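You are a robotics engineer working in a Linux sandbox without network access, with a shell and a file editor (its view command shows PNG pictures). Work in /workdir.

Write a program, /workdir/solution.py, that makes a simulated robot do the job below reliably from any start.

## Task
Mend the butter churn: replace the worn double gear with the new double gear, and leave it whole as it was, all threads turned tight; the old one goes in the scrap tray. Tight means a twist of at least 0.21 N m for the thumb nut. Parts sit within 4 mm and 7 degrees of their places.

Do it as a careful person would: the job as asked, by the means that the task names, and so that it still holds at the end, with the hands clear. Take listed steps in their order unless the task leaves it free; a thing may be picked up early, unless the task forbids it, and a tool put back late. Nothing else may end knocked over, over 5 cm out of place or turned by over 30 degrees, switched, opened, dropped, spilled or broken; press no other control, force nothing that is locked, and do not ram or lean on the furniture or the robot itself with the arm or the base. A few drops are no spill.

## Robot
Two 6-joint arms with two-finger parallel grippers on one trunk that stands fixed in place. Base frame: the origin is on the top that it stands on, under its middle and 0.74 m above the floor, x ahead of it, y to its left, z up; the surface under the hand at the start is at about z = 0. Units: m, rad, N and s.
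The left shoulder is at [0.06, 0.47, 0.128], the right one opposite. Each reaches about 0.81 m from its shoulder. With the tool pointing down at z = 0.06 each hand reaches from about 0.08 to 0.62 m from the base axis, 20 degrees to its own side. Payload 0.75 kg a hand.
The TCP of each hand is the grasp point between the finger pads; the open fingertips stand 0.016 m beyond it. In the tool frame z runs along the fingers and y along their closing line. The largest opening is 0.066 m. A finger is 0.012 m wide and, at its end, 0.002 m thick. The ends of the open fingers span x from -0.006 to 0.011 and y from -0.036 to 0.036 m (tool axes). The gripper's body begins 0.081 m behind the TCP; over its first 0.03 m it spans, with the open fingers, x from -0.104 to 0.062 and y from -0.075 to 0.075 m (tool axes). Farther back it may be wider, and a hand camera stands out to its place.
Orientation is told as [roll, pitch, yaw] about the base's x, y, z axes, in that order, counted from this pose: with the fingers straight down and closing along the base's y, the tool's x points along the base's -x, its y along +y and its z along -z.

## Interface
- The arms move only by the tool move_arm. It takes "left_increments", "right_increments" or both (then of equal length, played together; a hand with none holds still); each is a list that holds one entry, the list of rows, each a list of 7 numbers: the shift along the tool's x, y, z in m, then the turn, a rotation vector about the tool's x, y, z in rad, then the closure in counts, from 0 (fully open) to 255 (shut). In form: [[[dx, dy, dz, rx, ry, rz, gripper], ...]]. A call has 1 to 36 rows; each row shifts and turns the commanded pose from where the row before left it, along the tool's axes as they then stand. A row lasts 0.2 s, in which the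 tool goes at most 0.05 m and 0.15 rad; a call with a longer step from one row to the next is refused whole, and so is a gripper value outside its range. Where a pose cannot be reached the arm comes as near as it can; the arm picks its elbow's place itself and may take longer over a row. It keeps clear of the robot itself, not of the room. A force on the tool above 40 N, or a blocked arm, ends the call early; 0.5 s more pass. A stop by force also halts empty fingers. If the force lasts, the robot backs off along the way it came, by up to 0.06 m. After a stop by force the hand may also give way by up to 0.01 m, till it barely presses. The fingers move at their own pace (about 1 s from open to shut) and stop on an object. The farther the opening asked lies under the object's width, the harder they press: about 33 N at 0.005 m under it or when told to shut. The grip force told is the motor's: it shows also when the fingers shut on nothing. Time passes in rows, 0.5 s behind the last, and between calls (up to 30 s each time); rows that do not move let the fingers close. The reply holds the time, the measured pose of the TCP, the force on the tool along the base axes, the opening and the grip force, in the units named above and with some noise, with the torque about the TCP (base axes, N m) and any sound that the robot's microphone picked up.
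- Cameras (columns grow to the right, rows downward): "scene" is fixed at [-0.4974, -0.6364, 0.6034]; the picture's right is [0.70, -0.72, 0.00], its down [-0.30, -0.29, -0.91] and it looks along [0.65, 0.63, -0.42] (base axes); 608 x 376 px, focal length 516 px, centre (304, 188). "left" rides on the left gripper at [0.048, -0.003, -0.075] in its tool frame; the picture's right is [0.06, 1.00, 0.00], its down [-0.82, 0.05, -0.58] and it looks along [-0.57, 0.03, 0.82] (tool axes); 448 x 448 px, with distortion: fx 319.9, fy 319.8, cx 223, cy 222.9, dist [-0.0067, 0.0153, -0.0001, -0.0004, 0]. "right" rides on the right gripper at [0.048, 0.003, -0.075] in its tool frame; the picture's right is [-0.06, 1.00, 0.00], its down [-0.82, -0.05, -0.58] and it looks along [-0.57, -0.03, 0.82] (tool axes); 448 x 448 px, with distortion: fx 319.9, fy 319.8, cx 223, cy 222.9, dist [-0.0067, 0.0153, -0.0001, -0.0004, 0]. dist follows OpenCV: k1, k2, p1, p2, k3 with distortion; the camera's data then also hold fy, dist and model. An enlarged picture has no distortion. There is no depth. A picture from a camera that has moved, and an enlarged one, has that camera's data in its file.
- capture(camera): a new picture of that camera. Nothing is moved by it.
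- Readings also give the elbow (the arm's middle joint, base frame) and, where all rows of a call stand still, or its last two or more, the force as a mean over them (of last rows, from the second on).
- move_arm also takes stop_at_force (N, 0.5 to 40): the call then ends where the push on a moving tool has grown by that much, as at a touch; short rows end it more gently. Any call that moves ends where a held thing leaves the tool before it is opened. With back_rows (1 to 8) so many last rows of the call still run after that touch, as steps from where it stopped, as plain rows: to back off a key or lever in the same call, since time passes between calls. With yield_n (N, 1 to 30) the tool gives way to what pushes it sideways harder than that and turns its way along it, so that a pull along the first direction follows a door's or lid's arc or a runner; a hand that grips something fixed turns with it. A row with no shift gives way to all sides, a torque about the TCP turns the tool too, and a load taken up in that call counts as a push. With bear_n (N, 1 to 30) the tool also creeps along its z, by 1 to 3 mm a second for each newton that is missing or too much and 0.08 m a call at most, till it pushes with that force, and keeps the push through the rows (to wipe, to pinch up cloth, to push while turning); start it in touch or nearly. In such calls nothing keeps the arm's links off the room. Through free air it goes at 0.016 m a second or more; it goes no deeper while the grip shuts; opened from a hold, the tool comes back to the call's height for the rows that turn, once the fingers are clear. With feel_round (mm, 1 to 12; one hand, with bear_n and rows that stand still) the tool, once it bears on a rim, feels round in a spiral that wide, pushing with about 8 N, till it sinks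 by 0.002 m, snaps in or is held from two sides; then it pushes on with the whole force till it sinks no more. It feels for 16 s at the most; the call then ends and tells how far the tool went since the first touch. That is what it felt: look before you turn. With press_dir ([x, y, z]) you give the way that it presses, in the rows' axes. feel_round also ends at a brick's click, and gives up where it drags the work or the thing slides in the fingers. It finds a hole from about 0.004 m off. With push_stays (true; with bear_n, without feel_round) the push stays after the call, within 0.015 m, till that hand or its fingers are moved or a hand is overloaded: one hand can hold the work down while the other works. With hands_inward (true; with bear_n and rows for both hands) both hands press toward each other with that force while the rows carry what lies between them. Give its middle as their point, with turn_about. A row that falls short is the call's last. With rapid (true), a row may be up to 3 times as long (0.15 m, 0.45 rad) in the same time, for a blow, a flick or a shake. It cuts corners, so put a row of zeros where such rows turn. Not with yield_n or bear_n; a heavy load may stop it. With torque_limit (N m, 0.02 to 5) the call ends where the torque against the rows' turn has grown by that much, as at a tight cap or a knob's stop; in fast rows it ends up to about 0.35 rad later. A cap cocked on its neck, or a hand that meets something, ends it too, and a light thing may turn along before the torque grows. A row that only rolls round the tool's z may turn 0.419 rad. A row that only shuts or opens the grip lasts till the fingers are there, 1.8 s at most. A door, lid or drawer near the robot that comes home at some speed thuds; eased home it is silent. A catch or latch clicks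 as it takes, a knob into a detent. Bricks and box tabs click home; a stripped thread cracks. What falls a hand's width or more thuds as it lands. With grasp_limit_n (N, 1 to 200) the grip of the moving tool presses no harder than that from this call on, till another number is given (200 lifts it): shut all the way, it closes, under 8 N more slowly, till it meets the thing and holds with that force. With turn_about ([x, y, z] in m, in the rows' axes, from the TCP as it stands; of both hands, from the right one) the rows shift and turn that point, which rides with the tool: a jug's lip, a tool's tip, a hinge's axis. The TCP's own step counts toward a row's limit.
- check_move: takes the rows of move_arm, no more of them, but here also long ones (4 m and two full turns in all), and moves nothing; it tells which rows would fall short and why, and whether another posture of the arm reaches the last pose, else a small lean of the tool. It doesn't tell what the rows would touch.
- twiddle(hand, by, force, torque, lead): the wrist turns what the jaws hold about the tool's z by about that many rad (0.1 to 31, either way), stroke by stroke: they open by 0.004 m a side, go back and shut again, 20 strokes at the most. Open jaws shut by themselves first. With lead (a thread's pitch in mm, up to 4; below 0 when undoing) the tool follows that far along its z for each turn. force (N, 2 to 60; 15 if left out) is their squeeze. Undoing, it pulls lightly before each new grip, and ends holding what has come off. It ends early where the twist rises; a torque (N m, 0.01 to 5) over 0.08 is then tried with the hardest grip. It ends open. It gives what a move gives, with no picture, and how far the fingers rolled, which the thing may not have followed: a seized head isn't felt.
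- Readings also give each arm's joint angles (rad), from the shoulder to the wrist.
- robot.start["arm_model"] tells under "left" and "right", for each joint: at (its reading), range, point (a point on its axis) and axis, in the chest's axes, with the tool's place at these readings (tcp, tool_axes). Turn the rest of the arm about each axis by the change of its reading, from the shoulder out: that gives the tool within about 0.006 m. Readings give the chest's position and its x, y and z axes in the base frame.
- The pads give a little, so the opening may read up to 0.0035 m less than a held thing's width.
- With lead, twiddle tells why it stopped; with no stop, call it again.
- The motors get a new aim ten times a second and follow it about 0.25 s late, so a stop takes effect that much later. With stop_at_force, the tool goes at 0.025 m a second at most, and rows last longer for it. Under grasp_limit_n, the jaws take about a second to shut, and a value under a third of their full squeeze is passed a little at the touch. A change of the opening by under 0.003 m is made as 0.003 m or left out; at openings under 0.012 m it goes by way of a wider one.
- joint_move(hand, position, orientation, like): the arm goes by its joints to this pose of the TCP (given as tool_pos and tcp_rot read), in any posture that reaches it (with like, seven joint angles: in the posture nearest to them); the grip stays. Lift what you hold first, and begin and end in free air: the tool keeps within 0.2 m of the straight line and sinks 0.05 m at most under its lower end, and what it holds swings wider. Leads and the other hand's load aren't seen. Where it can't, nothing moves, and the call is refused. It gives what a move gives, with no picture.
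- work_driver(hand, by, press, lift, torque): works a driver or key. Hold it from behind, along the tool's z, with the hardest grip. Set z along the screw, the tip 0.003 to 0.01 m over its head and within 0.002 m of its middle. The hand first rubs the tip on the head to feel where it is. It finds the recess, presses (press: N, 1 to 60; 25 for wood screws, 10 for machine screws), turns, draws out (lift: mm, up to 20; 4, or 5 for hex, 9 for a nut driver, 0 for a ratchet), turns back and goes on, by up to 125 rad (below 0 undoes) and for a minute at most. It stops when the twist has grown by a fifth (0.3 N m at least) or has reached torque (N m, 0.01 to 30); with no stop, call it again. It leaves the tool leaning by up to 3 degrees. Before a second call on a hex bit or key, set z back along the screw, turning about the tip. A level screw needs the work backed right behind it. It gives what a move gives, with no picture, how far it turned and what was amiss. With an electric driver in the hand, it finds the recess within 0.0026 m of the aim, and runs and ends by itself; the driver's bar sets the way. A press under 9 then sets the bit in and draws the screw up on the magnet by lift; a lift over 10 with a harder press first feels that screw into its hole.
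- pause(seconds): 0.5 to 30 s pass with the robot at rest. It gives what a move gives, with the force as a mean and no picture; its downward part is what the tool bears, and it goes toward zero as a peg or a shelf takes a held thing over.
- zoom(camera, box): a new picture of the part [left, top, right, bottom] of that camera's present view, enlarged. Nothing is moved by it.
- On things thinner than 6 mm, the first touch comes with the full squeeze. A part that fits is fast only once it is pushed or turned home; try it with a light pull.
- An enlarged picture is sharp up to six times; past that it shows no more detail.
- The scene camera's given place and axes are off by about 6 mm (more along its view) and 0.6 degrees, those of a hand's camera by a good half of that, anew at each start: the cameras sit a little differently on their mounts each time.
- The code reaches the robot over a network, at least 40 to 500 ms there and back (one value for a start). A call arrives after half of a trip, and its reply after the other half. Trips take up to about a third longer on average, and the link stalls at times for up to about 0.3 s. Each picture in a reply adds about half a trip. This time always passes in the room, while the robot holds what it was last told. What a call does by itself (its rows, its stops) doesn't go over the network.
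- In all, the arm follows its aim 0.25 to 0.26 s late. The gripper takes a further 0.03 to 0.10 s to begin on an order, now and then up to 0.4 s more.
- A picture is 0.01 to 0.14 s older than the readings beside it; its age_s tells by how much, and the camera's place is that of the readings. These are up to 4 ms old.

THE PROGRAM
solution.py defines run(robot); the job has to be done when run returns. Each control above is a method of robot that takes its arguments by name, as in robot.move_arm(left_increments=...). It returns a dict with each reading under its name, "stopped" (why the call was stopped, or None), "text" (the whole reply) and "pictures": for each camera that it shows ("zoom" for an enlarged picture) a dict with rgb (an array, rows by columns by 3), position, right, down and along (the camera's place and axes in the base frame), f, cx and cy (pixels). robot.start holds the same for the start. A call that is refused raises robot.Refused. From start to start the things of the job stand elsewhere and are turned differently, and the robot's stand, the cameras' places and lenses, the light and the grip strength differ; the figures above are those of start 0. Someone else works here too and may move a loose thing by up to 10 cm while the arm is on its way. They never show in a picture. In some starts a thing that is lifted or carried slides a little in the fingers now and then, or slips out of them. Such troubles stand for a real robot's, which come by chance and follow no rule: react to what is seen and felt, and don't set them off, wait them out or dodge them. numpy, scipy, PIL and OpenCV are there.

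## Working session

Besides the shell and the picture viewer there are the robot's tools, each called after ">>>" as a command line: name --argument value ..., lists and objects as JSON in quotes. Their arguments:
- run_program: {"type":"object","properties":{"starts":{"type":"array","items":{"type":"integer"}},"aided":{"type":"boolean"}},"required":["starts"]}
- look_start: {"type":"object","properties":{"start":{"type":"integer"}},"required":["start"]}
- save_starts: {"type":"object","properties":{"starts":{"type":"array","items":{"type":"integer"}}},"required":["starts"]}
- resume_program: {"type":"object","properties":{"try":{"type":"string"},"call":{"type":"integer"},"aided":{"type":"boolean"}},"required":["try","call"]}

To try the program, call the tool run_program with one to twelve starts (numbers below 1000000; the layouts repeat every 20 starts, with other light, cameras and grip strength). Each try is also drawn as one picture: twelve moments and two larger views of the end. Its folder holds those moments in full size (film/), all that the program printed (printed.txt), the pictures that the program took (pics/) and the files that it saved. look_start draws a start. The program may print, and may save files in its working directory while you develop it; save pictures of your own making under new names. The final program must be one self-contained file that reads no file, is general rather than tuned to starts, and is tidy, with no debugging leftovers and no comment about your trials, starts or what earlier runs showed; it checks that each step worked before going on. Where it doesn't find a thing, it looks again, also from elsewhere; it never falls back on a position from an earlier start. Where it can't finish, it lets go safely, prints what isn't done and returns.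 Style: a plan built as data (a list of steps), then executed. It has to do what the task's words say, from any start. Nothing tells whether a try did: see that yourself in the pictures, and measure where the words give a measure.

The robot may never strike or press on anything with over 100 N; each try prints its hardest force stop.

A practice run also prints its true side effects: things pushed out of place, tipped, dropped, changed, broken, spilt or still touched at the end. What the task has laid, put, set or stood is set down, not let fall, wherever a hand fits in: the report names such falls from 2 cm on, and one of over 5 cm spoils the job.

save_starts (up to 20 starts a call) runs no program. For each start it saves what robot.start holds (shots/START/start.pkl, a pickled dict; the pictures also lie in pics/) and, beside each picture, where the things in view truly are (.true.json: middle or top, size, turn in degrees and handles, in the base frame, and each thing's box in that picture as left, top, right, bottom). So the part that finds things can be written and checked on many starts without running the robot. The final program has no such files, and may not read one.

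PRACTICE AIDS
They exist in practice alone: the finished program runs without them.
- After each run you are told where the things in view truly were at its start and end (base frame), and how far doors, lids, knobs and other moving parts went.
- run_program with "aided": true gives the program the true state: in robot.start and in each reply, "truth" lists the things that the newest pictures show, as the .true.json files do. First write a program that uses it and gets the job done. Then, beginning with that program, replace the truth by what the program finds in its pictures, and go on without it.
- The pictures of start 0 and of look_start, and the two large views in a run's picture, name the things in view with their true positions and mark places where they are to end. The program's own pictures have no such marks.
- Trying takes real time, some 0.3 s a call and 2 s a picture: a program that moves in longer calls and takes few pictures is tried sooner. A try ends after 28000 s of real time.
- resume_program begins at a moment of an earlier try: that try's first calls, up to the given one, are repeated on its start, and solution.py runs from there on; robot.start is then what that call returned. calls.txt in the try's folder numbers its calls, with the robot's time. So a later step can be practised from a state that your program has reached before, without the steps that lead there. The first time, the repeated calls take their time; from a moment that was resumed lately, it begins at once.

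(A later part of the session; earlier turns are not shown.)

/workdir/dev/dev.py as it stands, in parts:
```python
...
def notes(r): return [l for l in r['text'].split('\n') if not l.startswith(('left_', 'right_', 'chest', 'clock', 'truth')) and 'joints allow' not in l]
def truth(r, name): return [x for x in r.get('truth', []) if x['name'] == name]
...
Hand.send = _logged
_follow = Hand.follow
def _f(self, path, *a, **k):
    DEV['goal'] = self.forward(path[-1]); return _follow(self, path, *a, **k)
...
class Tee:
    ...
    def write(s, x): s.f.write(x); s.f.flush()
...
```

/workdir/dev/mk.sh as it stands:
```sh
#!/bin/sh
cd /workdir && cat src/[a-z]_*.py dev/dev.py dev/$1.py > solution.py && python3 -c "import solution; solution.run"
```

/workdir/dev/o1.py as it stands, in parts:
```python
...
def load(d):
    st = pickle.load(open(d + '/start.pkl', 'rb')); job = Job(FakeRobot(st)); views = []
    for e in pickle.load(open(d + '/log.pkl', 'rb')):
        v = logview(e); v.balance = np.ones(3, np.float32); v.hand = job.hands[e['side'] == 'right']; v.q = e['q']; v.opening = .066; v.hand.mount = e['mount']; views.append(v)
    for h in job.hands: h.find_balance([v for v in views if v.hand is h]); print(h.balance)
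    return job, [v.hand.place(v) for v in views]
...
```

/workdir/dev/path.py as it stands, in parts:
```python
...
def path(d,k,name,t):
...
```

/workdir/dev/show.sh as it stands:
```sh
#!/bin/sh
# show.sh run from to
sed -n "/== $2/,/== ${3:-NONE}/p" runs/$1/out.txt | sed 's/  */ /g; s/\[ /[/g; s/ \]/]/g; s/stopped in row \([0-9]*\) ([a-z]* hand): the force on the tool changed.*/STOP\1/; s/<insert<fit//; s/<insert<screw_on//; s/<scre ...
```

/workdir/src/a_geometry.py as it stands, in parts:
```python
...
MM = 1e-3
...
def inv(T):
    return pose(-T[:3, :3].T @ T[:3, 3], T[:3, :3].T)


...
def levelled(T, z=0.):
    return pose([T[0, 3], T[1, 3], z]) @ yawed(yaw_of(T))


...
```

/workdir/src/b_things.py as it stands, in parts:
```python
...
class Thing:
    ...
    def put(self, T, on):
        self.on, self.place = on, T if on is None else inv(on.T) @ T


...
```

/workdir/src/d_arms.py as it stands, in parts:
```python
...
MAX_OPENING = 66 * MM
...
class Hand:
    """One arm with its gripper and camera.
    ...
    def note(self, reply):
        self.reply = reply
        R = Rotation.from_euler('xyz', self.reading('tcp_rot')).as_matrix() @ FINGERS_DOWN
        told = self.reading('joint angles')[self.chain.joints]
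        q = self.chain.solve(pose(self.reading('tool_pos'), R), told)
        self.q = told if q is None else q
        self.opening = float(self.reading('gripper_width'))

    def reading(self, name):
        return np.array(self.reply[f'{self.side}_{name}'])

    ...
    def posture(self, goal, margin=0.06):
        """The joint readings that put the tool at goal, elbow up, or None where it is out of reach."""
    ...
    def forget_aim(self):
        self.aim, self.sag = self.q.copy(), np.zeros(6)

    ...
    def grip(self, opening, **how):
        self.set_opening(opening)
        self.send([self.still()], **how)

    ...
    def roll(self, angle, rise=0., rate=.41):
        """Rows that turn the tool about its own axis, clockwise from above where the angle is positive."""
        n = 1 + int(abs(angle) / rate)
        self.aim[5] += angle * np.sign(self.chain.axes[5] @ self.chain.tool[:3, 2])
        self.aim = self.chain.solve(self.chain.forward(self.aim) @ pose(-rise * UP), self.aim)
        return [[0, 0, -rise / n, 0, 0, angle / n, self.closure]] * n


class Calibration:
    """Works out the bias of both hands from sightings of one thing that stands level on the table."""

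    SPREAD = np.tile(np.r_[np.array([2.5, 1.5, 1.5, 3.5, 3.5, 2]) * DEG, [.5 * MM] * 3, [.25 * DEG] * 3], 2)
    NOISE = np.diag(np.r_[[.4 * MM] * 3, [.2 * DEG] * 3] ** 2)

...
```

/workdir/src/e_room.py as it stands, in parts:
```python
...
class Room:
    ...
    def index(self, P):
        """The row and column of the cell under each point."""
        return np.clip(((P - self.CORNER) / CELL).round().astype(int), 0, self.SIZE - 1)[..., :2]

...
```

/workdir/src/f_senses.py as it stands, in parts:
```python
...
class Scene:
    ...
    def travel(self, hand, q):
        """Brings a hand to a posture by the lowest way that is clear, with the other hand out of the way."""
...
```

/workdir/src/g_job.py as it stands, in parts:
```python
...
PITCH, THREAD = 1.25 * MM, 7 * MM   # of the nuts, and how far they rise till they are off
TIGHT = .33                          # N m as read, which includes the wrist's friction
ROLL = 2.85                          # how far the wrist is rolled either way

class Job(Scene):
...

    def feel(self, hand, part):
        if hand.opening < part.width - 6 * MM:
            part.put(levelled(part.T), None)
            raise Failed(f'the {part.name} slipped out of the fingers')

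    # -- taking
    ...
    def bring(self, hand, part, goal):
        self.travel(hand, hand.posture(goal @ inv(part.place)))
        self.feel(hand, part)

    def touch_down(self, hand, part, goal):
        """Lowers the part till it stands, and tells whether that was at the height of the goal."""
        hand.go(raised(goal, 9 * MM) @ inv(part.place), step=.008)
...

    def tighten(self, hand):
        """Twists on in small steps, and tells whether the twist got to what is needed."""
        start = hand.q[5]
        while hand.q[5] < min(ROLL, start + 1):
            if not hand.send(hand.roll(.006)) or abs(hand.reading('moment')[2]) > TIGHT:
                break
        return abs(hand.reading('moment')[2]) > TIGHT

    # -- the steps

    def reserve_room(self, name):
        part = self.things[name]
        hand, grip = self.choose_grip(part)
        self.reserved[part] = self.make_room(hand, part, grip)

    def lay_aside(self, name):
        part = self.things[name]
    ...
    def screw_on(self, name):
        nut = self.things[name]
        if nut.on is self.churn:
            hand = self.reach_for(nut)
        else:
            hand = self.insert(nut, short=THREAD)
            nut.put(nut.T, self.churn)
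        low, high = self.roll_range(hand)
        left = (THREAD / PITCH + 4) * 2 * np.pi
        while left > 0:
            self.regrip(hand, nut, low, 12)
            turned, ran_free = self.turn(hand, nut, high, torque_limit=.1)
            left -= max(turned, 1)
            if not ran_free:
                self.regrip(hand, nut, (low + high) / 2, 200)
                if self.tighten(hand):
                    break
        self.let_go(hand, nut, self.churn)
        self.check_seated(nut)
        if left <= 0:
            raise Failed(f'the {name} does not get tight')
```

View /workdir/start0/pics/000_scene.png

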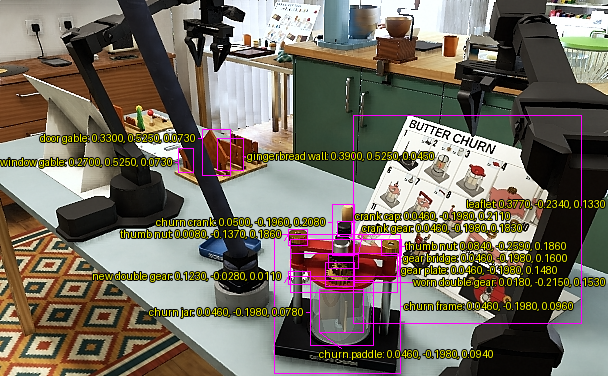

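```bash
cd /workdir && ls runs/021_start41 runs/022_start43; grep -n -E "^==|done" runs/021_start43/out.txt runs/022_start43/out.txt; W=200 sh dev/show.sh 022_start43 'screw_on second' 'screw_on first' | head -90
```

```text
runs/021_start41:
calls.txt
film
film.png
log.pkl
moves.pkl
out.txt
pics
printed.txt
solution.py
start.pkl
state_0001.pkl
state_0047.pkl
state_0063.pkl
state_0077.pkl
state_0093.pkl
state_0173.pkl

runs/022_start43:
calls.txt
film
film.png
log.pkl
moves.pkl
out.txt
pics
printed.txt
solution.py
start.pkl
state_0001.pkl
state_0015.pkl
state_0044.pkl
state_0067.pkl
state_0084.pkl
state_0107.pkl
state_0235.pkl
state_0399.pkl
state_0418.pkl
state_0435.pkl
state_0452.pkl
state_0453.pkl
runs/021_start43/out.txt:1:== look_round from call 1
runs/021_start43/out.txt:38:   done True real 112 cpu 17
runs/021_start43/out.txt:45:== reserve_room bridge from call 48
runs/021_start43/out.txt:46:   done True real 0 cpu 0
runs/021_start43/out.txt:47:== lay_aside cap from call 48
runs/021_start43/out.txt:63:   done True real 41 cpu 1
runs/021_start43/out.txt:64:== lay_aside crank from call 62
runs/021_start43/out.txt:79:   done True real 48 cpu 1
runs/021_start43/out.txt:80:== lay_aside collar from call 76
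runs/021_start43/out.txt:95:   done True real 39 cpu 1
runs/021_start43/out.txt:96:== unscrew first nut from call 89
runs/021_start43/out.txt:167:   done True real 295 cpu 3
runs/021_start43/out.txt:168:== unscrew second nut from call 152
runs/021_start43/out.txt:232:   done True real 289 cpu 3
runs/021_start43/out.txt:233:== lay_aside bridge from call 207
runs/021_start43/out.txt:248:   done True real 48 cpu 1
runs/021_start43/out.txt:249:== lay_aside crank gear from call 221
runs/021_start43/out.txt:275:   done False real 64 cpu 2
runs/021_start43/out.txt:276:Not done: lay_aside crank gear; scrap worn gear; fit new gear; fit crank gear; fit bridge; screw_on second nut; screw_on first nut; fit collar; fit crank; fit cap; rest
runs/022_start43/out.txt:1:== lay_aside crank gear from call 1
runs/022_start43/out.txt:16:   done True real 45 cpu 1
runs/022_start43/out.txt:17:== scrap worn gear from call 15
runs/022_start43/out.txt:49:   done True real 91 cpu 4
runs/022_start43/out.txt:50:== fit new gear from call 44
runs/022_start43/out.txt:79:   done True real 62 cpu 2
runs/022_start43/out.txt:80:== fit crank gear from call 67
runs/022_start43/out.txt:103:   done True real 43 cpu 1
runs/022_start43/out.txt:104:== fit bridge from call 84
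runs/022_start43/out.txt:129:   done True real 85 cpu 1
runs/022_start43/out.txt:130:== screw_on second nut from call 107
runs/022_start43/out.txt:270:   done True real 923 cpu 4
runs/022_start43/out.txt:271:== screw_on first nut from call 235
runs/022_start43/out.txt:446:   done True real 1076 cpu 4
runs/022_start43/out.txt:447:== fit collar from call 399
runs/022_start43/out.txt:469:   done True real 60 cpu 2
runs/022_start43/out.txt:470:== fit crank from call 418
runs/022_start43/out.txt:493:   done True real 54 cpu 1
runs/022_start43/out.txt:494:== fit cap from call 435
runs/022_start43/out.txt:515:   done True real 48 cpu 1
runs/022_start43/out.txt:516:== rest from call 452
runs/022_start43/out.txt:518:   done True real 5 cpu 0
== screw_on second nut from call 107
 r #108 t609 travel<reach_for<take p [189.85 -100.7 45.51] r0.23 miss [-0.23 -0.41 0.66 -0.17 0.03 -0.29] F [-0.3 -0.3 0.3] Mz 0.00 w42.3 
 see[21] second nut True 0.84/127 change [0.19 0.09 -0.01 -0.4 0.26 0.35] tilt 0.5 z -1.2
 r #110 t610 go<reach_for<take p [188.04 -99.34 36.44] r0.21 miss [-2.34 0.7 -0.39 0.34 0.34 0.09] F [0.8 -0.4 1.1] Mz 0.03 w42.3 
 r #111 t611 go<reach_for<take p [191.42 -100.36 21.48] r0.22 miss [1.05 -0.32 0.16 -0.3 -0.15 -0.07] F [0.4 1.1 1.1] Mz -0.04 w42.3 
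 r #112 t612 go<settle<reach_for p [189.87 -99.79 19.94] r0.21 miss [-0.51 0.24 -1.39 0.11 0.21 0.05] F [1.2 2.4 -0.5] Mz 0.02 w42.3 
 r #113 t613 grip<close_on<take p [189.57 -99.58 19.84] r0.21 miss F [-0.1 0.8 0.2] Mz -0.01 w28.5 
 r #114 t615 go<take<fetch p [188.97 -100.93 31.35] r0.21 miss [-0.6 -1.35 -3.49 -0.66 0.22 0.04] F [0.3 0.1 -2.8] Mz -0.04 w28.5 
 r #115 t623 travel<bring<insert p [190.57 -271.13 226.39] r-2.67 miss [2.7 -1.39 2.58 0.5 -0.71 -0.22] F [0.8 1.3 0.9] Mz 0.01 w28.5 
 see[22] second nut True 0.86/160 change [0.2 0.18 0.34 0.63 -1.22 -0.04] tilt 2.2 z 205.7
 see[22] churn True 0.84/612 change [0.16 -0.09 -0.44 -0.23 -0.18 0.29] tilt 0.4 z -0.7
 r #117 t624 go p [186.86 -268.81 218.95] r-2.67 miss [-1.35 0.36 0.56 0.01 -0.09 -0.15] F [0.5 0.6 -0.9] Mz -0.05 w28.5 
 r #118 t625 go p [187.44 -268.44 214.03] r-2.67 miss [-0.78 0.76 -1.37 0.02 0.13 -0.01] F [0.9 0.7 0.5] Mz -0.02 w28.5 
 see[23] second nut True 0.85/159 change [0.05 0.04 0.06 0.19 0.06 -0.02] tilt 0.1 z 193.4
 see[23] churn True 0.78/615 change [-0.01 -0.11 0.05 -0.03 0.04 0.01] tilt 0.4 z -0.6
 r #120 t626 go<settle<insert p [189.14 -270.18 214.92] r-2.68 miss [0.95 -0.95 0.07 0.01 0.3 -0.11] F [-0.1 -1.9 -1.9] Mz -0.02 w28.5 
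 r #121 t627 go<settle<insert p [187.96 -269.2 215.09] r-2.67 miss [-0.22 0.03 0.23 -0.18 -0.16 0.14] F [-0.1 0.2 -0.7] Mz 0.01 w28.5 
 r #122 t628 go p [188.24 -268.63 213.95] r-2.68 miss [0.05 0.62 0.59 0.19 -0. 0.25] F [0.3 0.7 0.3] Mz -0.01 w28.5 
 r #123 t630 go p [188.34 -269.54 208.46] r-2.67 miss [0.13 -0.2 9.11 0.03 -0.05 -0.34] F [0. -0.6 -1.2] Mz -0.01 w28.5 STOP3
 r #124 t635 wiggle p [187.85 -269.94 205.67] r-2.67 miss F [-2.4 -2.8 4.6] Mz -0.02 w28.2 
 r #125 t636 go p [187.95 -269.95 205.66] r-2.67 miss [-0.27 -0.61 6.31 0.04 -0.05 -0.49] F [0.4 0.5 0.9] Mz 0.03 w28.2 STOP3
 r #126 t637 grip<regrip p [187.16 -271.15 205.66] r-2.67 miss F [-0.5 -1.3 -0.1] Mz -0.04 w42.3 
 r #127 t638 regrip p [186.93 -271.5 204.15] r-2.85 miss F [-0.2 -1.4 -1.7] Mz 0.03 w42.3 
 see[24] churn True 0.81/781 change [0.09 -0.23 -0.45 0.02 -0.11 -0.05] tilt 0.4 z -1.1
 see[24] second nut True 0.87/167 change [0.15 0.24 0.29 0.64 -0.14 -0.04] place [0.1 -0.4 7.6 0.69 0.13 -0.53]
 r #129 t639 go<settle<regrip p [188.02 -270.78 206.82] r-2.86 miss [0.02 -0.28 -0.64 -0.76 0.51 0.44] F [1.2 1.9 1.1] Mz -0.01 w42.3 
 r #130 t641 grip<regrip p [187.82 -270.77 206.73] r-2.86 miss F [2.6 2.6 2.7] Mz 0.04 w29.4 
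 r #131 t644 turn p [189.25 -270.67 206.25] r2.84 miss F [4.6 3.1 -0.2] Mz 0.03 w28.5 
 r #132 t645 grip<regrip p [188.75 -270.77 206.25] r2.84 miss F [0.7 1.3 -0.2] Mz 0.00 w42.6 
 r #133 t648 regrip p [188.22 -270.77 205.84] r-2.83 miss F [1. 1.5 0.7] Mz -0.01 w42.6 
 see[25] churn True 0.84/808 change [0.61 -0.71 -0.19 -0.17 0.02 -1.34] tilt 0.6 z -1.3
 see[25] second nut True 0.84/154 change [0.04 -0.07 0.09 0.02 -0.02 0.49] place [0.17 -0.44 6.56 0.72 0.12 -0.04]
 r #135 t650 go<settle<regrip p [188.12 -273.04 205.32] r-2.84 miss [0.23 -0.43 -0.99 -0.03 0.29 0.01] F [1. 0.7 0.8] Mz 0.04 w42.6 
 r #136 t652 grip<regrip p [187.62 -272.74 205.32] r-2.85 miss F [1.5 2.6 0.3] Mz 0.04 w28.8 
 r #137 t655 turn p [188.46 -275.15 204.46] r2.84 miss F [0.8 0. 2.6] Mz 0.03 w28.8 
 r #138 t656 grip<regrip p [188.07 -274.13 204.66] r2.85 miss F [0.2 0.7 1.] Mz 0.04 w42.6 
 r #139 t660 regrip p [187.63 -274.24 204.44] r-2.84 miss F [0.9 -0.5 0.3] Mz -0.03 w42.6 
 see[26] churn True 0.83/791 change [-0.06 -1.71 0.07 -0.03 0.11 -0.8] tilt 0.6 z -1.2
 see[26] second nut True 0.88/161 change [0.03 -0.03 0.05 -0.03 -0.02 0.63] place [0.21 -0.45 5.47 0.71 0.09 0.59]
 r #141 t661 go<settle<regrip p [188.06 -275.83 204.6] r-2.84 miss [0.56 -0.63 -0.6 -0.4 -0.17 0.11] F [1.6 0.4 -1.] Mz -0.02 w42.6 
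 r #142 t662 go<settle<regrip p [186.54 -274.96 205.53] r-2.85 miss [-0.96 0.24 0.33 0.12 0.19 0.22] F [0.5 0.3 -0.5] Mz -0.01 w42.6 
 r #143 t663 go<settle<regrip p [188.03 -274.85 205.36] r-2.84 miss [0.54 0.35 0.17 0.18 -0.15 -0.29] F [-0.2 1. -0.9] Mz 0.01 w42.6 
 r #144 t665 grip<regrip p [188.33 -274.24 205.77] r-2.83 miss F [-0.2 0.6 0.1] Mz 0.00 w29.1 
 r #145 t669 turn p [188.56 -274.01 205.4] r2.84 miss F [-0.8 0.7 1.2] Mz 0.06 w28.8 
 r #146 t670 grip<regrip p [188.85 -273.3 205.39] r2.85 miss F [0.3 1. 0.2] Mz 0.01 w42.6 
 r #147 t673 regrip p [188.93 -274.03 205.49] r-2.84 miss F [1. 1.2 -0.5] Mz 0.00 w42.6 
 see[27] churn True 0.83/786 change [-0. 0.36 -0.05 0.01 -0.04 -0.03] tilt 0.6 z -1.2
 see[27] second nut True 0.86/155 change [0.13 0.03 0.09 0.13 -0.34 0.19] place [0.32 -0.36 4.43 0.98 -0.15 0.78]
 r #149 t674 go<settle<regrip p [187.55 -275.53 204.8] r-2.84 miss [0.11 -0.61 0.66 0.05 -0.05 0.05] F [1.2 1.1 1.] Mz -0.01 w42.6 
 r #150 t676 grip<regrip p [187.05 -275.31 204.21] r-2.83 miss F [1.9 3.2 1.8] Mz 0.03 w29.1 
 r #151 t680 turn p [188.28 -275.38 203.76] r2.84 miss F [1.2 0.4 0.6] Mz 0.04 w28.8 
 r #152 t681 grip<regrip p [187.88 -275.19 203.74] r2.85 miss F [0.5 1.2 0.1] Mz 0.03 w42.6 
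 r #153 t684 regrip p [187.05 -275.19 203.43] r-2.84 miss F [-0.3 1.8 0.8] Mz 0.02 w42.6 
 see[28] churn True 0.86/814 change [-0.03 -0.67 -0.32 0.03 -0.04 -0.56] tilt 0.6 z -1.6
 see[28] second nut True 0.86/158 change [-0.01 0.04 -0.01 0.19 0.07 0.43] place [0.29 -0.33 3.3 1.12 0. 1.21]
 r #155 t686 go<settle<regrip p [186.54 -275.95 201.66] r-2.85 miss [-0.53 0.31 -1.05 -0.02 0.19 -0.07] F [1.3 1. 1.] Mz 0.00 w42.6 
 r #156 t687 grip<regrip p [186.75 -276.44 201.28] r-2.85 miss F [0.2 -0.3 3.] Mz -0.02 w29.1 
 r #157 t692 turn p [187.59 -278.25 200.72] r2.84 miss F [-0.9 -3.2 3.5] Mz 0.03 w28.8 
 r #158 t693 grip<regrip p [186.58 -276.55 200.37] r2.85 miss F [0.6 1.3 1.5] Mz 0.02 w42.6 
 r #159 t696 regrip p [185.25 -276.45 199.66] r-2.83 miss F [0.7 0.4 0.3] Mz -0.01 w42.6 
 see[29] churn True 0.85/819 change [0.01 -1.33 0.22 -0.06 -0.03 -0.75] tilt 0.6 z -1.3
 see[29] second nut True 0.80/151 change [0. -0.02 0.07 -0.38 0.99 1.07] place [0.3 -0.35 2.24 0.32 0.69 2.29]
 r #161 t698 go<settle<regrip p [186.85 -277.8 201.44] r-2.85 miss [-0.11 0.44 -0.52 0.01 -0.35 0.09] F [-0.8 -0.9 -1.1] Mz 0.01 w42.6 
 r #162 t699 grip<regrip p [186.94 -278.12 201.42] r-2.85 miss F [-0.5 -2.1 0.5] Mz 0.01 w29.1 
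 r #163 t703 turn p [187.87 -277.83 200.61] r2.84 miss F [-1.2 -3.6 0.] Mz 0.03 w28.8 
 r #164 t704 grip<regrip p [187.57 -277.32 200.71] r2.85 miss F [-0.7 -0.1 0.2] Mz 0.01 w42.6 
 r #165 t707 regrip p [187.63 -276.92 201.11] r-2.85 miss F [-0.3 -0.8 -0.5] Mz -0.01 w42.6 
 see[30] churn True 0.83/797 change [0.09 -0.12 -0.36 -0.07 -0.11 -0.14] tilt 0.7 z -1.7
 see[30] second nut True 0.82/149 change [0.03 0.01 -0.08 0.4 -0.57 -0.43] place [0.32 -0.32 1.03 0.94 0.38 1.85]
 r #167 t708 go<settle<regrip p [187.53 -278.43 200.54] r-2.85 miss [0.86 0.17 -0. -0.01 0.22 0.14] F [1.5 1.1 1.4] Mz 0.00 w42.6 
 r #168 t709 go<settle<regrip p [186.47 -278.46 200.21] r-2.83 miss [-0.2 0.14 -0.33 -0.3 -0.22 -0.32] F [0.8 0.7 0.7] Mz -0.02 w42.6 
 r #169 t711 grip<regrip p [186.27 -278.66 200.21] r-2.83 miss F [1.9 3.7 0.5] Mz 0.01 w29.1 
 r #170 t715 turn p [187.66 -279.24 199.93] r0.80 miss F [-0.6 -0.4 0.] Mz -0.02 w28.8 stopped in row 11 (right hand): the torque grew by the amount asked; the commanded pose is now the measured on
 r #171 t716 grip<regrip p [187.66 -279.25 199.93] r0.80 miss F [-0.2 0.6 0.5] Mz -0.05 w42.9 
 r #172 t717 regrip p [188.1 -279.36 199.94] r0.01 miss F [-1.2 -0.3 0.5] Mz 0.03 w42.9 
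 see[31] churn True 0.74/722 0.68/714 change [0.44 -0.35 0. -0.3 0.45 -0.74] tilt 1.0 z -1.7
 see[31] second nut True 0.84/152 change [-0.03 0.16 0.48 -0.02 0.02 0.22] place [0.22 -0.21 0.79 0.92 0.39 2.07]
 r #174 t719 go<settle<regrip p [189.08 -277.98 199.19] r-0.00 miss [0.8 -0.2 -0.82 -0.07 -0.16 0.27] F [-1.2 -1. -1.2] Mz 0.01 w42.9 
 r #175 t720 go<settle<regrip p [188.29 -277.76 200.89] r0.00 miss [0.01 0.01 0.88 -0.21 -0.07 0.19] F [-0.3 -1.4 -1.1] Mz -0.02 w42.9 
 r #176 t721 grip<regrip p [188.28 -277.68 200.97] r0.00 miss F [1.4 -1.4 0.3] Mz 0.00 w28.8 
 r #177 t722 tighten p [188.28 -277.69 200.96] r0.00 miss F [0.4 -1.7 0.6] Mz 0.09 w28.8 
 r #178 t722 tighten p [188.28 -277.69 200.96] r0.00 miss F [1.2 -1.7 -0.1] Mz 0.14 w28.8 
 r #179 t723 tighten p [188.28 -277.69 200.96] r0.00 miss F [1.6 -1.4 0.4] Mz 0.14 w28.8 
 r #180 t724 tighten p [188.28 -277.68 200.97] r0.01 miss F [1.2 -1.1 -0.8] Mz 0.22 w28.8 
 r #181 t725 tighten p [188.28 -277.68 200.97] r0.01 miss F [0.5 -1.8 0.3] Mz 0.22 w28.8 
 r #182 t725 tighten p [188.28 -277.68 200.97] r0.01 miss F [2.2 -2.3 -0.3] Mz 0.24 w28.8 
 r #183 t726 tighten p [188.28 -277.68 200.97] r0.02 miss F [1.8 0.1 -0.3] Mz 0.28 w28.8 
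 r #184 t727 tighten p [188.28 -277.68 200.97] r0.02 miss F [0.9 -1.1 0.9] Mz 0.27 w28.8 
 r #185 t728 tighten p [188.37 -277.68 200.97] r0.03 miss F [0.7 -2.1 -0.7] Mz 0.23 w28.8 
 r #186 t728 tighten p [188.37 -277.68 200.97] r0.03 miss F [0.7 -1.2 0.2] Mz 0.26 w28.8 
```

```bash
cd /workdir && grep -E "TRUTH|STEPS|TEXT" runs/023_start43/out.txt | cut -c1-420; echo; tail -42 runs/021_start41/out.txt | sed 's/  */ /g' | cut -c1-230
```

```text
TRUTH first [{'name': 'thumb nut', 'centre': [0.191, -0.265, 0.186], 'size': [0.03, 0.03, 0.015], 'yaw': -29.0, 'tilt': 0, 'foot_top_z': [0.178, 0.193]}] [-29.0] roll -0 grip 33.3
STEPS -0.008:-0.07 -0.013:-0.13 -0.025:-0.08 -0.041:-0.09 -0.062:-0.04 -0.065:-0.10 -0.085:-0.06
TRUTH undone a bit [(-24.0, 0.186)] [-29.0] roll -5 grip 33.2
TRUTH undone [(62.0, 0.186)] [-29.0] roll -90 grip 33.4
TEXT [] [0.18 0.19 0.11]
TRUTH tight 0 [(-29.0, 0.186)] [-29.0] roll -0 grip 32.8
TEXT [] [-0.01  0.07  0.34]
TRUTH tight 1 [(-41.0, 0.185)] [-29.0] roll 27 grip 33.1
TEXT [] [ 0.07 -0.05  0.32]
TRUTH tight 2 [(-52.0, 0.185)] [-29.0] roll 56 grip 33.0
TRUTH regrip [(-52.0, 0.185)] [-29.0] roll 0 grip 33.0
STEPS 0.008:-0.05 0.008:-0.18 0.006:-0.28 0.004:-0.33 0.002:-0.40 -0.005:-0.46 -0.022:-0.45
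TRUTH undone a bit [(-51.0, 0.185)] [-29.0] roll -1 grip 32.9
TRUTH undone [(15.0, 0.186)] [-29.0] roll -90 grip 32.9
TEXT ['fingers rolled: 1.065', 'strokes: 2', 'stopped: the twist at the wrist rose to the torque asked for']
TRUTH twiddled [(-48.0, 0.185)] [-29.0] roll -86 grip 0.0
TRUTH regrip [(-48.0, 0.185)] [-29.0] roll -1 grip 33.0
STEPS -0.013:-0.17 -0.015:-0.23 -0.017:-0.30 -0.020:-0.37 -0.031:-0.39 -0.045:-0.38 -0.053:-0.33
TRUTH undone a bit [(-46.0, 0.185)] [-29.0] roll -3 grip 32.8

 r #133 t265 grip<regrip<unscrew p [222.2 -83.44 202.89] r-2.84 miss F [-0.6 -0.2 0.8] Mz 0.01 w42.9 
 r #134 t268 regrip<unscrew p [222.24 -84.35 202.49] r2.83 miss F [ 0.3 -0.9 0.3] Mz 0.02 w42.9 
 see[36] churn True 0.76/927 change [-0.12 0.04 0.1 0.04 0.03 0.07] tilt 0.1 z -0.3
 see[36] first nut True 0.83/152 change [-0.24 -0.08 -0. 0.27 0.44 -0.37] place [-0.15 -0.27 4.45 -0.15 0.33 -0.13]
 r #136 t270 go<settle<regrip p [222.34 -83.56 202.82] r2.83 miss [-0.16 0.2 -1.84 -0.34 0.18 0.24] F [0.7 4.3 0.3] Mz 0.00 w42.9 
 r #137 t272 grip<regrip<unscrew p [222.96 -83.78 203.11] r2.82 miss F [1.9 2.7 0.1] Mz -0.06 w28.9 
 r #138 t275 turn<unscrew p [223.12 -82.67 203.93] r-2.84 miss F [1.7 4.1 0.3] Mz -0.05 w28.1 
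 r #139 t276 grip<regrip<unscrew p [223.33 -82.97 204.04] r-2.84 miss F [1.9 2.7 0.6] Mz 0.00 w43.3 
 r #140 t280 regrip<unscrew p [222.37 -84.27 203.91] r2.84 miss F [1.4 3.4 1.1] Mz 0.00 w43.3 
 see[37] churn True 0.82/1041 change [ 0.27 -0.04 0.22 -0.17 0.1 -0.05] tilt 0.2 z -0.1
 see[37] first nut True 0.82/150 change [-0.04 -0.12 -0.02 0.23 -0.33 -0.5 ] place [-0.02 -0.23 5.56 0.01 0.7 -0.63]
 r #142 t282 go<settle<regrip p [222.97 -84.86 204.55] r2.85 miss [ 0.23 -0.99 -1.18 -0.22 0.23 -0.17] F [0.7 2.4 0.1] Mz -0.01 w43.3 
 r #143 t283 go<settle<regrip p [222.15 -83.45 207.11] r2.85 miss [-0.6 0.43 1.37 0.27 -0.05 0.07] F [-0.9 -0.7 -2. ] Mz 0.02 w43.3 
 r #144 t284 go<settle<regrip p [222.86 -84.74 207.02] r2.85 miss [ 0.11 -0.86 1.28 -0.05 -0.31 0.07] F [0. 0.2 0.3] Mz 0.01 w43.3 
 r #145 t285 go<settle<regrip p [221.85 -84.15 207.1 ] r2.85 miss [-0.9 -0.27 1.36 0.1 -0.03 0.01] F [-1.1 -2.2 -1.3] Mz 0.00 w43.3 
 r #146 t287 grip<regrip<unscrew p [222.77 -83.97 206.98] r2.84 miss F [-1.7 -5.1 0.1] Mz -0.02 w28.5 
 r #147 t290 turn<unscrew p [222.43 -83.46 207.64] r-2.84 miss F [-3. -7.5 1.2] Mz -0.02 w28.5 
 r #148 t291 grip<regrip<unscrew p [222.92 -82.96 208.05] r-2.85 miss F [-1.1 -2. -1.1] Mz 0.02 w42.1 
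 r #149 t295 regrip<unscrew p [222.95 -81.47 208.48] r2.84 miss F [0.3 0.8 0.3] Mz 0.00 w42.1 
 see[38] churn True 0.84/1029 change [-0.13 0.04 -0.1 -0.01 0.02 -0.1 ] tilt 0.2 z -0.2
 see[38] first nut True 0.86/149 change [ 0.01 -0.12 -0.08 -0.18 -0.27 -0.26] place [ 0.07 -0.16 6.61 0.34 0.7 -0.88]
 r #151 t297 go<settle<regrip p [223.64 -82.64 207.21] r2.85 miss [ 0.98 1.3 0.54 0.26 -0.06 -0.11] F [1.4 3.1 0.5] Mz 0.01 w42.1 
 r #152 t298 go<settle<regrip p [223.15 -84.04 205.38] r2.84 miss [ 0.49 -0.1 -1.29 -0.07 0.09 -0.11] F [1.2 2.3 1. ] Mz 0.04 w42.1 
 r #153 t299 grip<regrip<unscrew p [222.75 -84.04 205.28] r2.84 miss F [2.7 5.5 0.7] Mz 0.01 w28.5 
 r #154 t303 turn<unscrew p [222.39 -82.82 206.72] r-2.84 miss F [1.3 3.4 3.7] Mz -0.01 w28.5 
 r #155 t304 grip<close_on<unscrew p [222.29 -82.92 206.72] r-2.85 miss F [2.1 3.4 1.6] Mz -0.06 w28.5 
 r #156 t305 go<unscrew p [222.29 -83.41 219.73] r-2.84 miss [ 0. -0.49 0.01 -0.07 -0.09 -0.1 ] F [-1.3 -1.7 -2.7] Mz 0.00 w28.5 
 r #157 t309 travel<bring<park p [ 132.14 -119.44 215.27] r-1.80 miss [102.18 110.23 153.11 0. -0.25 81.99] F [ 0. 0.2 -0.5] Mz 0.01 w0.0 heard: thud | stopped in row 10 (right hand): the held thing left the tool; the commanded po
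unscrew: the right hand was stopped on its way
 r #158 t314 travel<bring<park p [ 29.45 -229.89 61.14] r-0.05 miss [-0.51 -0.21 -1.02 0.33 0.14 0.37] F [-0.8 0.3 1.2] Mz 0.02 w0.0 
unscrew: the first nut slipped out of the fingers
 r #159 t316 travel<look_at<views_round p [ 26.61 -280.74 237.68] r0.00 miss [-1.97 -2.86 2.15 -0.05 -0.07 -0.13] F [ 0.2 0.4 -1.7] Mz 0.02 w0.0 
 r #162 t333 travel<look_at<find p [ 21.24 -580.93 133.9 ] r2.59 miss [-1.06 2.56 -4.29 1.48 -0.8 0.04] F [-0.7 0.3 0.8] Mz -0.02 w0.0 
 recognise[40] first nut [ 162.15 -264.93 0. ] 0.00/27 [ 94.38 -398.12 0.59] yaw -0.1 tilt 0.3
 r #165 t346 travel<look_at<find p [ 186.18 -334.41 88.76] r-0.03 miss [ 0.77 3.99 3.73 1.92 -0.26 -0.75] F [ 0.2 -0.1 0.9] Mz -0.02 w0.0 
 recognise[41] first nut [ 198.42 -370.52 0. ] 0.00/28 [ 222.07 -367.22 1.17] yaw 0.1 tilt 0.6
 r #168 t361 travel<look_at<find p [ 10.74 -557.49 139.92] r2.61 miss [-4.11 2.75 0.04 1.89 0.55 0.4 ] F [ 0. -0.4 0.5] Mz 0.02 w0.0 
 recognise[42] first nut [ 225.06 -246.61 0. ] 0.00/26 [ 152.46 -350.05 2. ] yaw -0.0 tilt 0.3
 r #172 t381 travel<look_at<views_round p [ 98.71 -230.82 244.73] r-1.92 miss [-1.51 -2.68 5.34 1.26 0.29 0.62] F [0.3 1.5 2.3] Mz 0.00 w0.0 
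unscrew: the right hand does not reach
 done False real 417 cpu 6
Not done: unscrew first nut; unscrew second nut; lay_aside bridge; lay_aside crank gear; scrap worn gear; fit new gear; fit crank gear; fit bridge; screw_on second nut; screw_on first nut; fit collar; fit crank; fit cap; rest
```

View /workdir/runs/021_start41/film.png

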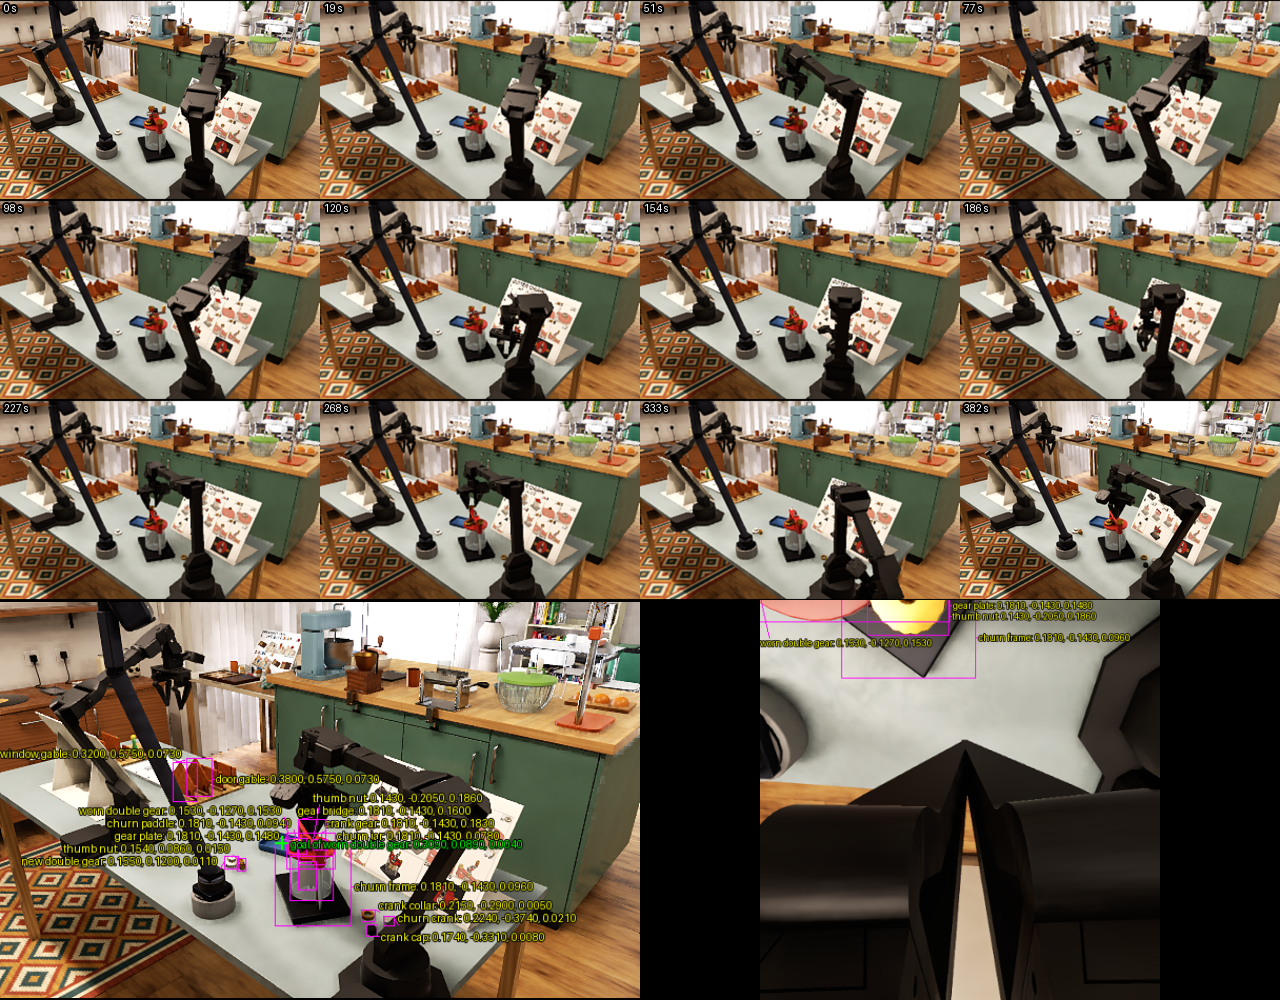

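```bash
cd /workdir && python3 - <<'E'
import re
p='src/g_job.py'; s=open(p).read()
s=s.replace("""TIGHT = .33                          # N m as read, which includes the wrist's friction
""","""TWISTS = (.3, .3, .27, .24)          # N m, asked for in turn in case the fingers slip
""")
a=s.index("    def tighten(self, hand):"); b=s.index("    # -- the steps")
s=s[:a]+s[b:]
s=s.replace("""                if self.tighten(hand):
                    break
""","""                if any(hand.twist(torque, PITCH) for torque in TWISTS):
                    break
""")
s=s.replace("""    def feel(self, hand, part):
        if hand.opening < part.width - 6 * MM:
            part.put(levelled(part.T), None)
""","""    def feel(self, hand, part):
        if hand.opening < part.width - 6 * MM:
            part.put(levelled(part.T), None)
            hand.grip(MAX_OPENING)
""")
s=s.replace("""        self.travel(hand, hand.posture(goal @ inv(part.place)))
        self.feel(hand, part)
""","""        try:
            self.travel(hand, hand.posture(goal @ inv(part.place)))
        finally:
            self.feel(hand, part)
""")
open(p,'w').write(s)
p='src/d_arms.py'; s=open(p).read()
s=s.replace("""        return [[0, 0, -rise / n, 0, 0, angle / n, self.closure]] * n
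""","""        return [[0, 0, -rise / n, 0, 0, angle / n, self.closure]] * n

    def twist(self, torque, pitch):
        \"\"\"Screws on with the hardest grip, and tells whether the twist rose to that torque. Ends open.\"\"\"
        self.note(self.robot.twiddle(hand=self.side, by=3, force=30, torque=torque, lead=pitch / MM))
        self.forget_aim()
        return 'rose to the torque' in self.reply['text']
""")
open(p,'w').write(s)
p='dev/dev.py'; s=open(p).read()
s=s.replace("_follow = Hand.follow\n","""_twist = Hand.twist
def _tw(self, *a):
    g = self.reading('grip_force'); ok = _twist(self, *a); print('    TWIST', a[0], ok, 'grip', g, notes(self.reply), 'yaws', [x['yaw'] for n in ('thumb nut', 'gear bridge') for x in truth(self.reply, n)]); return ok
Hand.twist = _tw
_follow = Hand.follow
""")
open(p,'w').write(s)
open('dev/p4.py','w').write('''_c2 = carry_out
def carry_out(job, *step):
    ok = _c2(job, *step)
    return ok
''')
E
sh dev/mk.sh p0; python3 - <<'E'
import pickle
L=pickle.load(open('/workdir/layouts.pkl','rb')) if __import__('os').path.exists('/workdir/layouts.pkl') else pickle.load(open('/workdir/dev/layouts.pkl','rb'))
print(type(L), len(L))
E
```

```text
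<class 'dict'> 20
```

>>> run_program --starts '[60,65,68,71]' --aided true

```text
start 60: the program ran to its end; ended at 801 s after 363 calls; force stops 0; side effects: churn worn is still touched; picture: runs/024_start60/film.png
truly, at the start (base frame, m): churn frame middle [0.046, -0.198, 0.096], turned -58.0 degrees; churn jar middle [0.046, -0.198, 0.078], turned -58.0 degrees; gear plate middle [0.046, -0.198, 0.148], turned -58.0 degrees; new double gear middle [0.123, -0.028, 0.011], turned 51.0 degrees; crank gear middle [0.046, -0.198, 0.183], turned -58.0 degrees; gear bridge middle [0.046, -0.198, 0.16], turned -58.0 degrees; churn crank middle [0.05, -0.196, 0.208], turned -58.0 degrees; crank cap middle [0.046, -0.198, 0.211], turned -58.0 degrees; thumb nut middle [0.008, -0.137, 0.186], turned -58.0 degrees; thumb nut middle [0.084, -0.259, 0.186], turned -58.0 degrees; worn double gear middle [0.018, -0.215, 0.153], turned -58.0 degrees; churn scrap top [0.089, 0.146, 0.004], turned -73.0 degrees; door gable middle [0.33, 0.525, 0.073], turned 90.0 degrees; window gable middle [0.27, 0.525, 0.073], turned 90.0 degrees; gingerbread wall middle [0.39, 0.525, 0.045], turned 90.0 degrees; gingerbread wall middle [0.45, 0.525, 0.045], turned 90.0 degrees
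truly, at the end (base frame, m): churn frame middle [0.057, -0.203, 0.096], turned -65.0 degrees; churn jar middle [0.057, -0.203, 0.078], turned -65.0 degrees; gear plate middle [0.057, -0.203, 0.148], turned -65.0 degrees; small gear middle [0.057, -0.204, 0.148], turned -64.0 degrees; new double gear middle [0.123, -0.028, 0.011], turned 51.0 degrees; crank gear middle [0.097, 0.039, 0.029], turned -35.0 degrees; gear bridge middle [0.177, -0.072, 0.018], turned -107.0 degrees; crank collar middle [0.209, -0.152, 0.005], turned -55.0 degrees; churn crank middle [0.223, -0.533, 0.021], turned 160.0 degrees; crank cap middle [-0.054, -0.318, 0.008], turned 95.0 degrees; thumb nut middle [0.274, -0.561, 0.008], turned -36.0 degrees; thumb nut middle [-0.083, -0.28, 0.008], turned -53.0 degrees; worn double gear middle [0.089, 0.147, 0.046], turned -163.0 degrees; scrap tray middle [0.089, 0.146, 0.011], turned -73.0 degrees; leaflet middle [0.377, -0.234, 0.133], turned -99.0 degrees; window gable middle [0.27, 0.525, 0.073], turned 90.0 degrees
lay_aside: the collar found no level place on the table
scrap: the worn gear does not come to rest in the tray
scrap: the worn gear does not come to rest in the tray
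scrap: the worn gear does not come to rest in the tray
Not done: scrap worn gear; fit new gear; fit crank gear; fit bridge; screw_on second nut; screw_on first nut; fit collar; fit crank; fit cap; rest

start 65: the program ran to its end; ended at 343 s after 193 calls; force stops 0; side effects: churn nut0 is still touched; picture: runs/024_start65/film.png
truly, at the start (base frame, m): churn frame middle [0.053, -0.173, 0.096], turned -82.0 degrees; churn jar middle [0.053, -0.173, 0.078], turned -82.0 degrees; churn paddle middle [0.053, -0.173, 0.094], turned -82.0 degrees; gear plate middle [0.053, -0.173, 0.148], turned -82.0 degrees; new double gear middle [0.15, 0.097, 0.011], turned 165.0 degrees; crank gear middle [0.053, -0.173, 0.183], turned -82.0 degrees; gear bridge middle [0.053, -0.173, 0.16], turned -82.0 degrees; crank collar middle [0.053, -0.173, 0.183], turned -82.0 degrees; churn crank middle [0.057, -0.172, 0.208], turned -82.0 degrees; crank cap middle [0.053, -0.173, 0.211], turned -82.0 degrees; thumb nut middle [0.063, -0.244, 0.186], turned -82.0 degrees; worn double gear middle [0.021, -0.177, 0.153], turned -82.0 degrees; churn scrap top [0.252, 0.194, 0.004], turned 82.0 degrees; leaflet middle [0.297, -0.26, 0.133], turned -85.0 degrees; window gable middle [0.32, 0.575, 0.073], turned 90.0 degrees; door gable middle [0.38, 0.575, 0.073], turned 90.0 degrees
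truly, at the end (base frame, m): churn frame middle [0.053, -0.173, 0.096], turned -82.0 degrees; churn jar middle [0.053, -0.174, 0.078], turned -82.0 degrees; churn paddle middle [0.053, -0.174, 0.094], turned -82.0 degrees; gear plate middle [0.053, -0.173, 0.148], turned -82.0 degrees; new double gear middle [0.15, 0.097, 0.011], turned 165.0 degrees; crank gear middle [0.053, -0.173, 0.183], turned -82.0 degrees; gear bridge middle [0.053, -0.173, 0.16], turned -82.0 degrees; crank collar middle [-0.049, -0.318, 0.005], turned -57.0 degrees; churn crank middle [0.22, 0.065, 0.021], turned 12.0 degrees; crank cap middle [0.182, 0.039, 0.008], turned -15.0 degrees; thumb nut middle [0.042, -0.103, 0.209], turned 107.0 degrees; thumb nut middle [0.063, -0.244, 0.186], turned -82.0 degrees; worn double gear middle [0.021, -0.178, 0.153], turned -82.0 degrees; churn scrap top [0.252, 0.194, 0.004], turned 82.0 degrees; window gable middle [0.32, 0.575, 0.073], turned 90.0 degrees; leaflet middle [0.297, -0.26, 0.133], turned -85.0 degrees
unscrew: there is no room on the table for the first nut
unscrew: there is no room on the table for the first nut
unscrew: there is no room on the table for the first nut
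Not done: unscrew first nut; unscrew second nut; lay_aside bridge; lay_aside crank gear; scrap worn gear; fit new gear; fit crank gear; fit bridge; screw_on second nut; screw_on first nut; fit collar; fit crank; fit cap; rest

start 68: the program ran to its end; ended at 1191 s after 1023 calls; force stops 0; side effects: none; picture: runs/024_start68/film.png
truly, at the start (base frame, m): churn frame middle [0.182, -0.007, 0.096], turned -48.0 degrees; churn jar middle [0.182, -0.007, 0.078], turned -48.0 degrees; churn paddle middle [0.182, -0.007, 0.094], turned -48.0 degrees; gear plate middle [0.182, -0.007, 0.148], turned -48.0 degrees; new double gear middle [0.36, 0.127, 0.011], turned -111.0 degrees; crank gear middle [0.182, -0.007, 0.183], turned -48.0 degrees; gear bridge middle [0.182, -0.007, 0.16], turned -48.0 degrees; crank collar middle [0.182, -0.007, 0.183], turned -48.0 degrees; churn crank middle [0.185, -0.004, 0.208], turned -48.0 degrees; crank cap middle [0.182, -0.007, 0.211], turned -48.0 degrees; thumb nut middle [0.133, 0.046, 0.186], turned -48.0 degrees; thumb nut middle [0.23, -0.061, 0.186], turned -48.0 degrees; worn double gear middle [0.157, -0.029, 0.153], turned -48.0 degrees; churn scrap top [0.056, 0.25, 0.004], turned -73.0 degrees; leaflet middle [0.478, -0.194, 0.133], turned -82.0 degrees; scrap tray middle [0.056, 0.25, 0.011], turned -73.0 degrees
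truly, at the end (base frame, m): churn frame middle [0.182, -0.005, 0.096], turned -49.0 degrees; churn jar middle [0.182, -0.005, 0.078], turned -49.0 degrees; churn paddle middle [0.182, -0.005, 0.094], turned -49.0 degrees; gear plate middle [0.182, -0.005, 0.148], turned -49.0 degrees; new double gear middle [0.36, 0.127, 0.011], turned -111.0 degrees; crank gear middle [0.182, -0.005, 0.183], turned -49.0 degrees; gear bridge middle [0.182, -0.005, 0.16], turned -49.0 degrees; crank collar middle [0.212, -0.366, 0.005], turned 5.0 degrees; churn crank middle [0.082, -0.207, 0.021], turned -63.0 degrees; crank cap middle [0.129, -0.238, 0.008], turned -45.0 degrees; thumb nut middle [0.135, 0.049, 0.186], turned -47.0 degrees; worn double gear middle [0.157, -0.026, 0.153], turned -49.0 degrees; churn scrap top [0.056, 0.25, 0.004], turned -73.0 degrees; scrap tray middle [0.056, 0.25, 0.011], turned -73.0 degrees; leaflet middle [0.478, -0.194, 0.133], turned -82.0 degrees
lay_aside: the cap found no level place on the table
unscrew: the first nut does not come off
unscrew: the first nut does not come off
unscrew: the first nut does not come off
Not done: unscrew first nut; unscrew second nut; lay_aside bridge; lay_aside crank gear; scrap worn gear; fit new gear; fit crank gear; fit bridge; screw_on second nut; screw_on first nut; fit collar; fit crank; fit cap; rest

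start 71: the program ran to its end; ended at 218 s after 103 calls; force stops 0; side effects: none; picture: runs/024_start71/film.png
truly, at the start (base frame, m): churn frame middle [0.154, -0.033, 0.096], turned -89.0 degrees; churn jar middle [0.154, -0.033, 0.078], turned -89.0 degrees; churn paddle middle [0.154, -0.033, 0.094], turned -89.0 degrees; gear plate middle [0.154, -0.033, 0.148], turned -89.0 degrees; new double gear middle [0.173, 0.126, 0.011], turned -125.0 degrees; crank gear middle [0.154, -0.033, 0.183], turned -89.0 degrees; gear bridge middle [0.154, -0.033, 0.16], turned -89.0 degrees; crank collar middle [0.154, -0.033, 0.183], turned -89.0 degrees; churn crank middle [0.159, -0.033, 0.208], turned -89.0 degrees; crank cap middle [0.154, -0.033, 0.211], turned -89.0 degrees; thumb nut middle [0.153, 0.039, 0.186], turned -89.0 degrees; thumb nut middle [0.156, -0.105, 0.186], turned -89.0 degrees; worn double gear middle [0.122, -0.033, 0.153], turned -89.0 degrees; churn scrap top [0.008, 0.164, 0.004], turned -119.0 degrees; leaflet middle [0.46, -0.267, 0.133], turned -81.0 degrees; scrap tray middle [0.008, 0.164, 0.011], turned -119.0 degrees
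truly, at the end (base frame, m): churn frame middle [0.154, -0.033, 0.096], turned -89.0 degrees; churn jar middle [0.154, -0.033, 0.078], turned -89.0 degrees; churn paddle middle [0.154, -0.033, 0.094], turned -89.0 degrees; gear plate middle [0.154, -0.033, 0.148], turned -89.0 degrees; small gear middle [0.154, -0.033, 0.148], turned -89.0 degrees; new double gear middle [0.173, 0.126, 0.011], turned -125.0 degrees; crank gear middle [0.154, -0.033, 0.183], turned -89.0 degrees; gear bridge middle [0.154, -0.033, 0.16], turned -89.0 degrees; crank collar middle [0.154, -0.032, 0.183], turned -89.0 degrees; crank cap middle [0.094, -0.228, 0.008], turned 113.0 degrees; thumb nut middle [0.153, 0.039, 0.186], turned -89.0 degrees; thumb nut middle [0.156, -0.105, 0.186], turned -89.0 degrees; worn double gear middle [0.122, -0.033, 0.153], turned -89.0 degrees; churn scrap top [0.008, 0.164, 0.004], turned -119.0 degrees; window gable middle [0.32, 0.575, 0.073], turned 90.0 degrees; scrap tray middle [0.008, 0.164, 0.011], turned -119.0 degrees
lay_aside: the cap found no level place on the table
lay_aside: the collar was missed
lay_aside: the collar was missed
lay_aside: the collar was missed
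Not done: lay_aside collar; unscrew first nut; unscrew second nut; lay_aside bridge; lay_aside crank gear; scrap worn gear; fit new gear; fit crank gear; fit bridge; screw_on second nut; screw_on first nut; fit collar; fit crank; fit cap; rest
```

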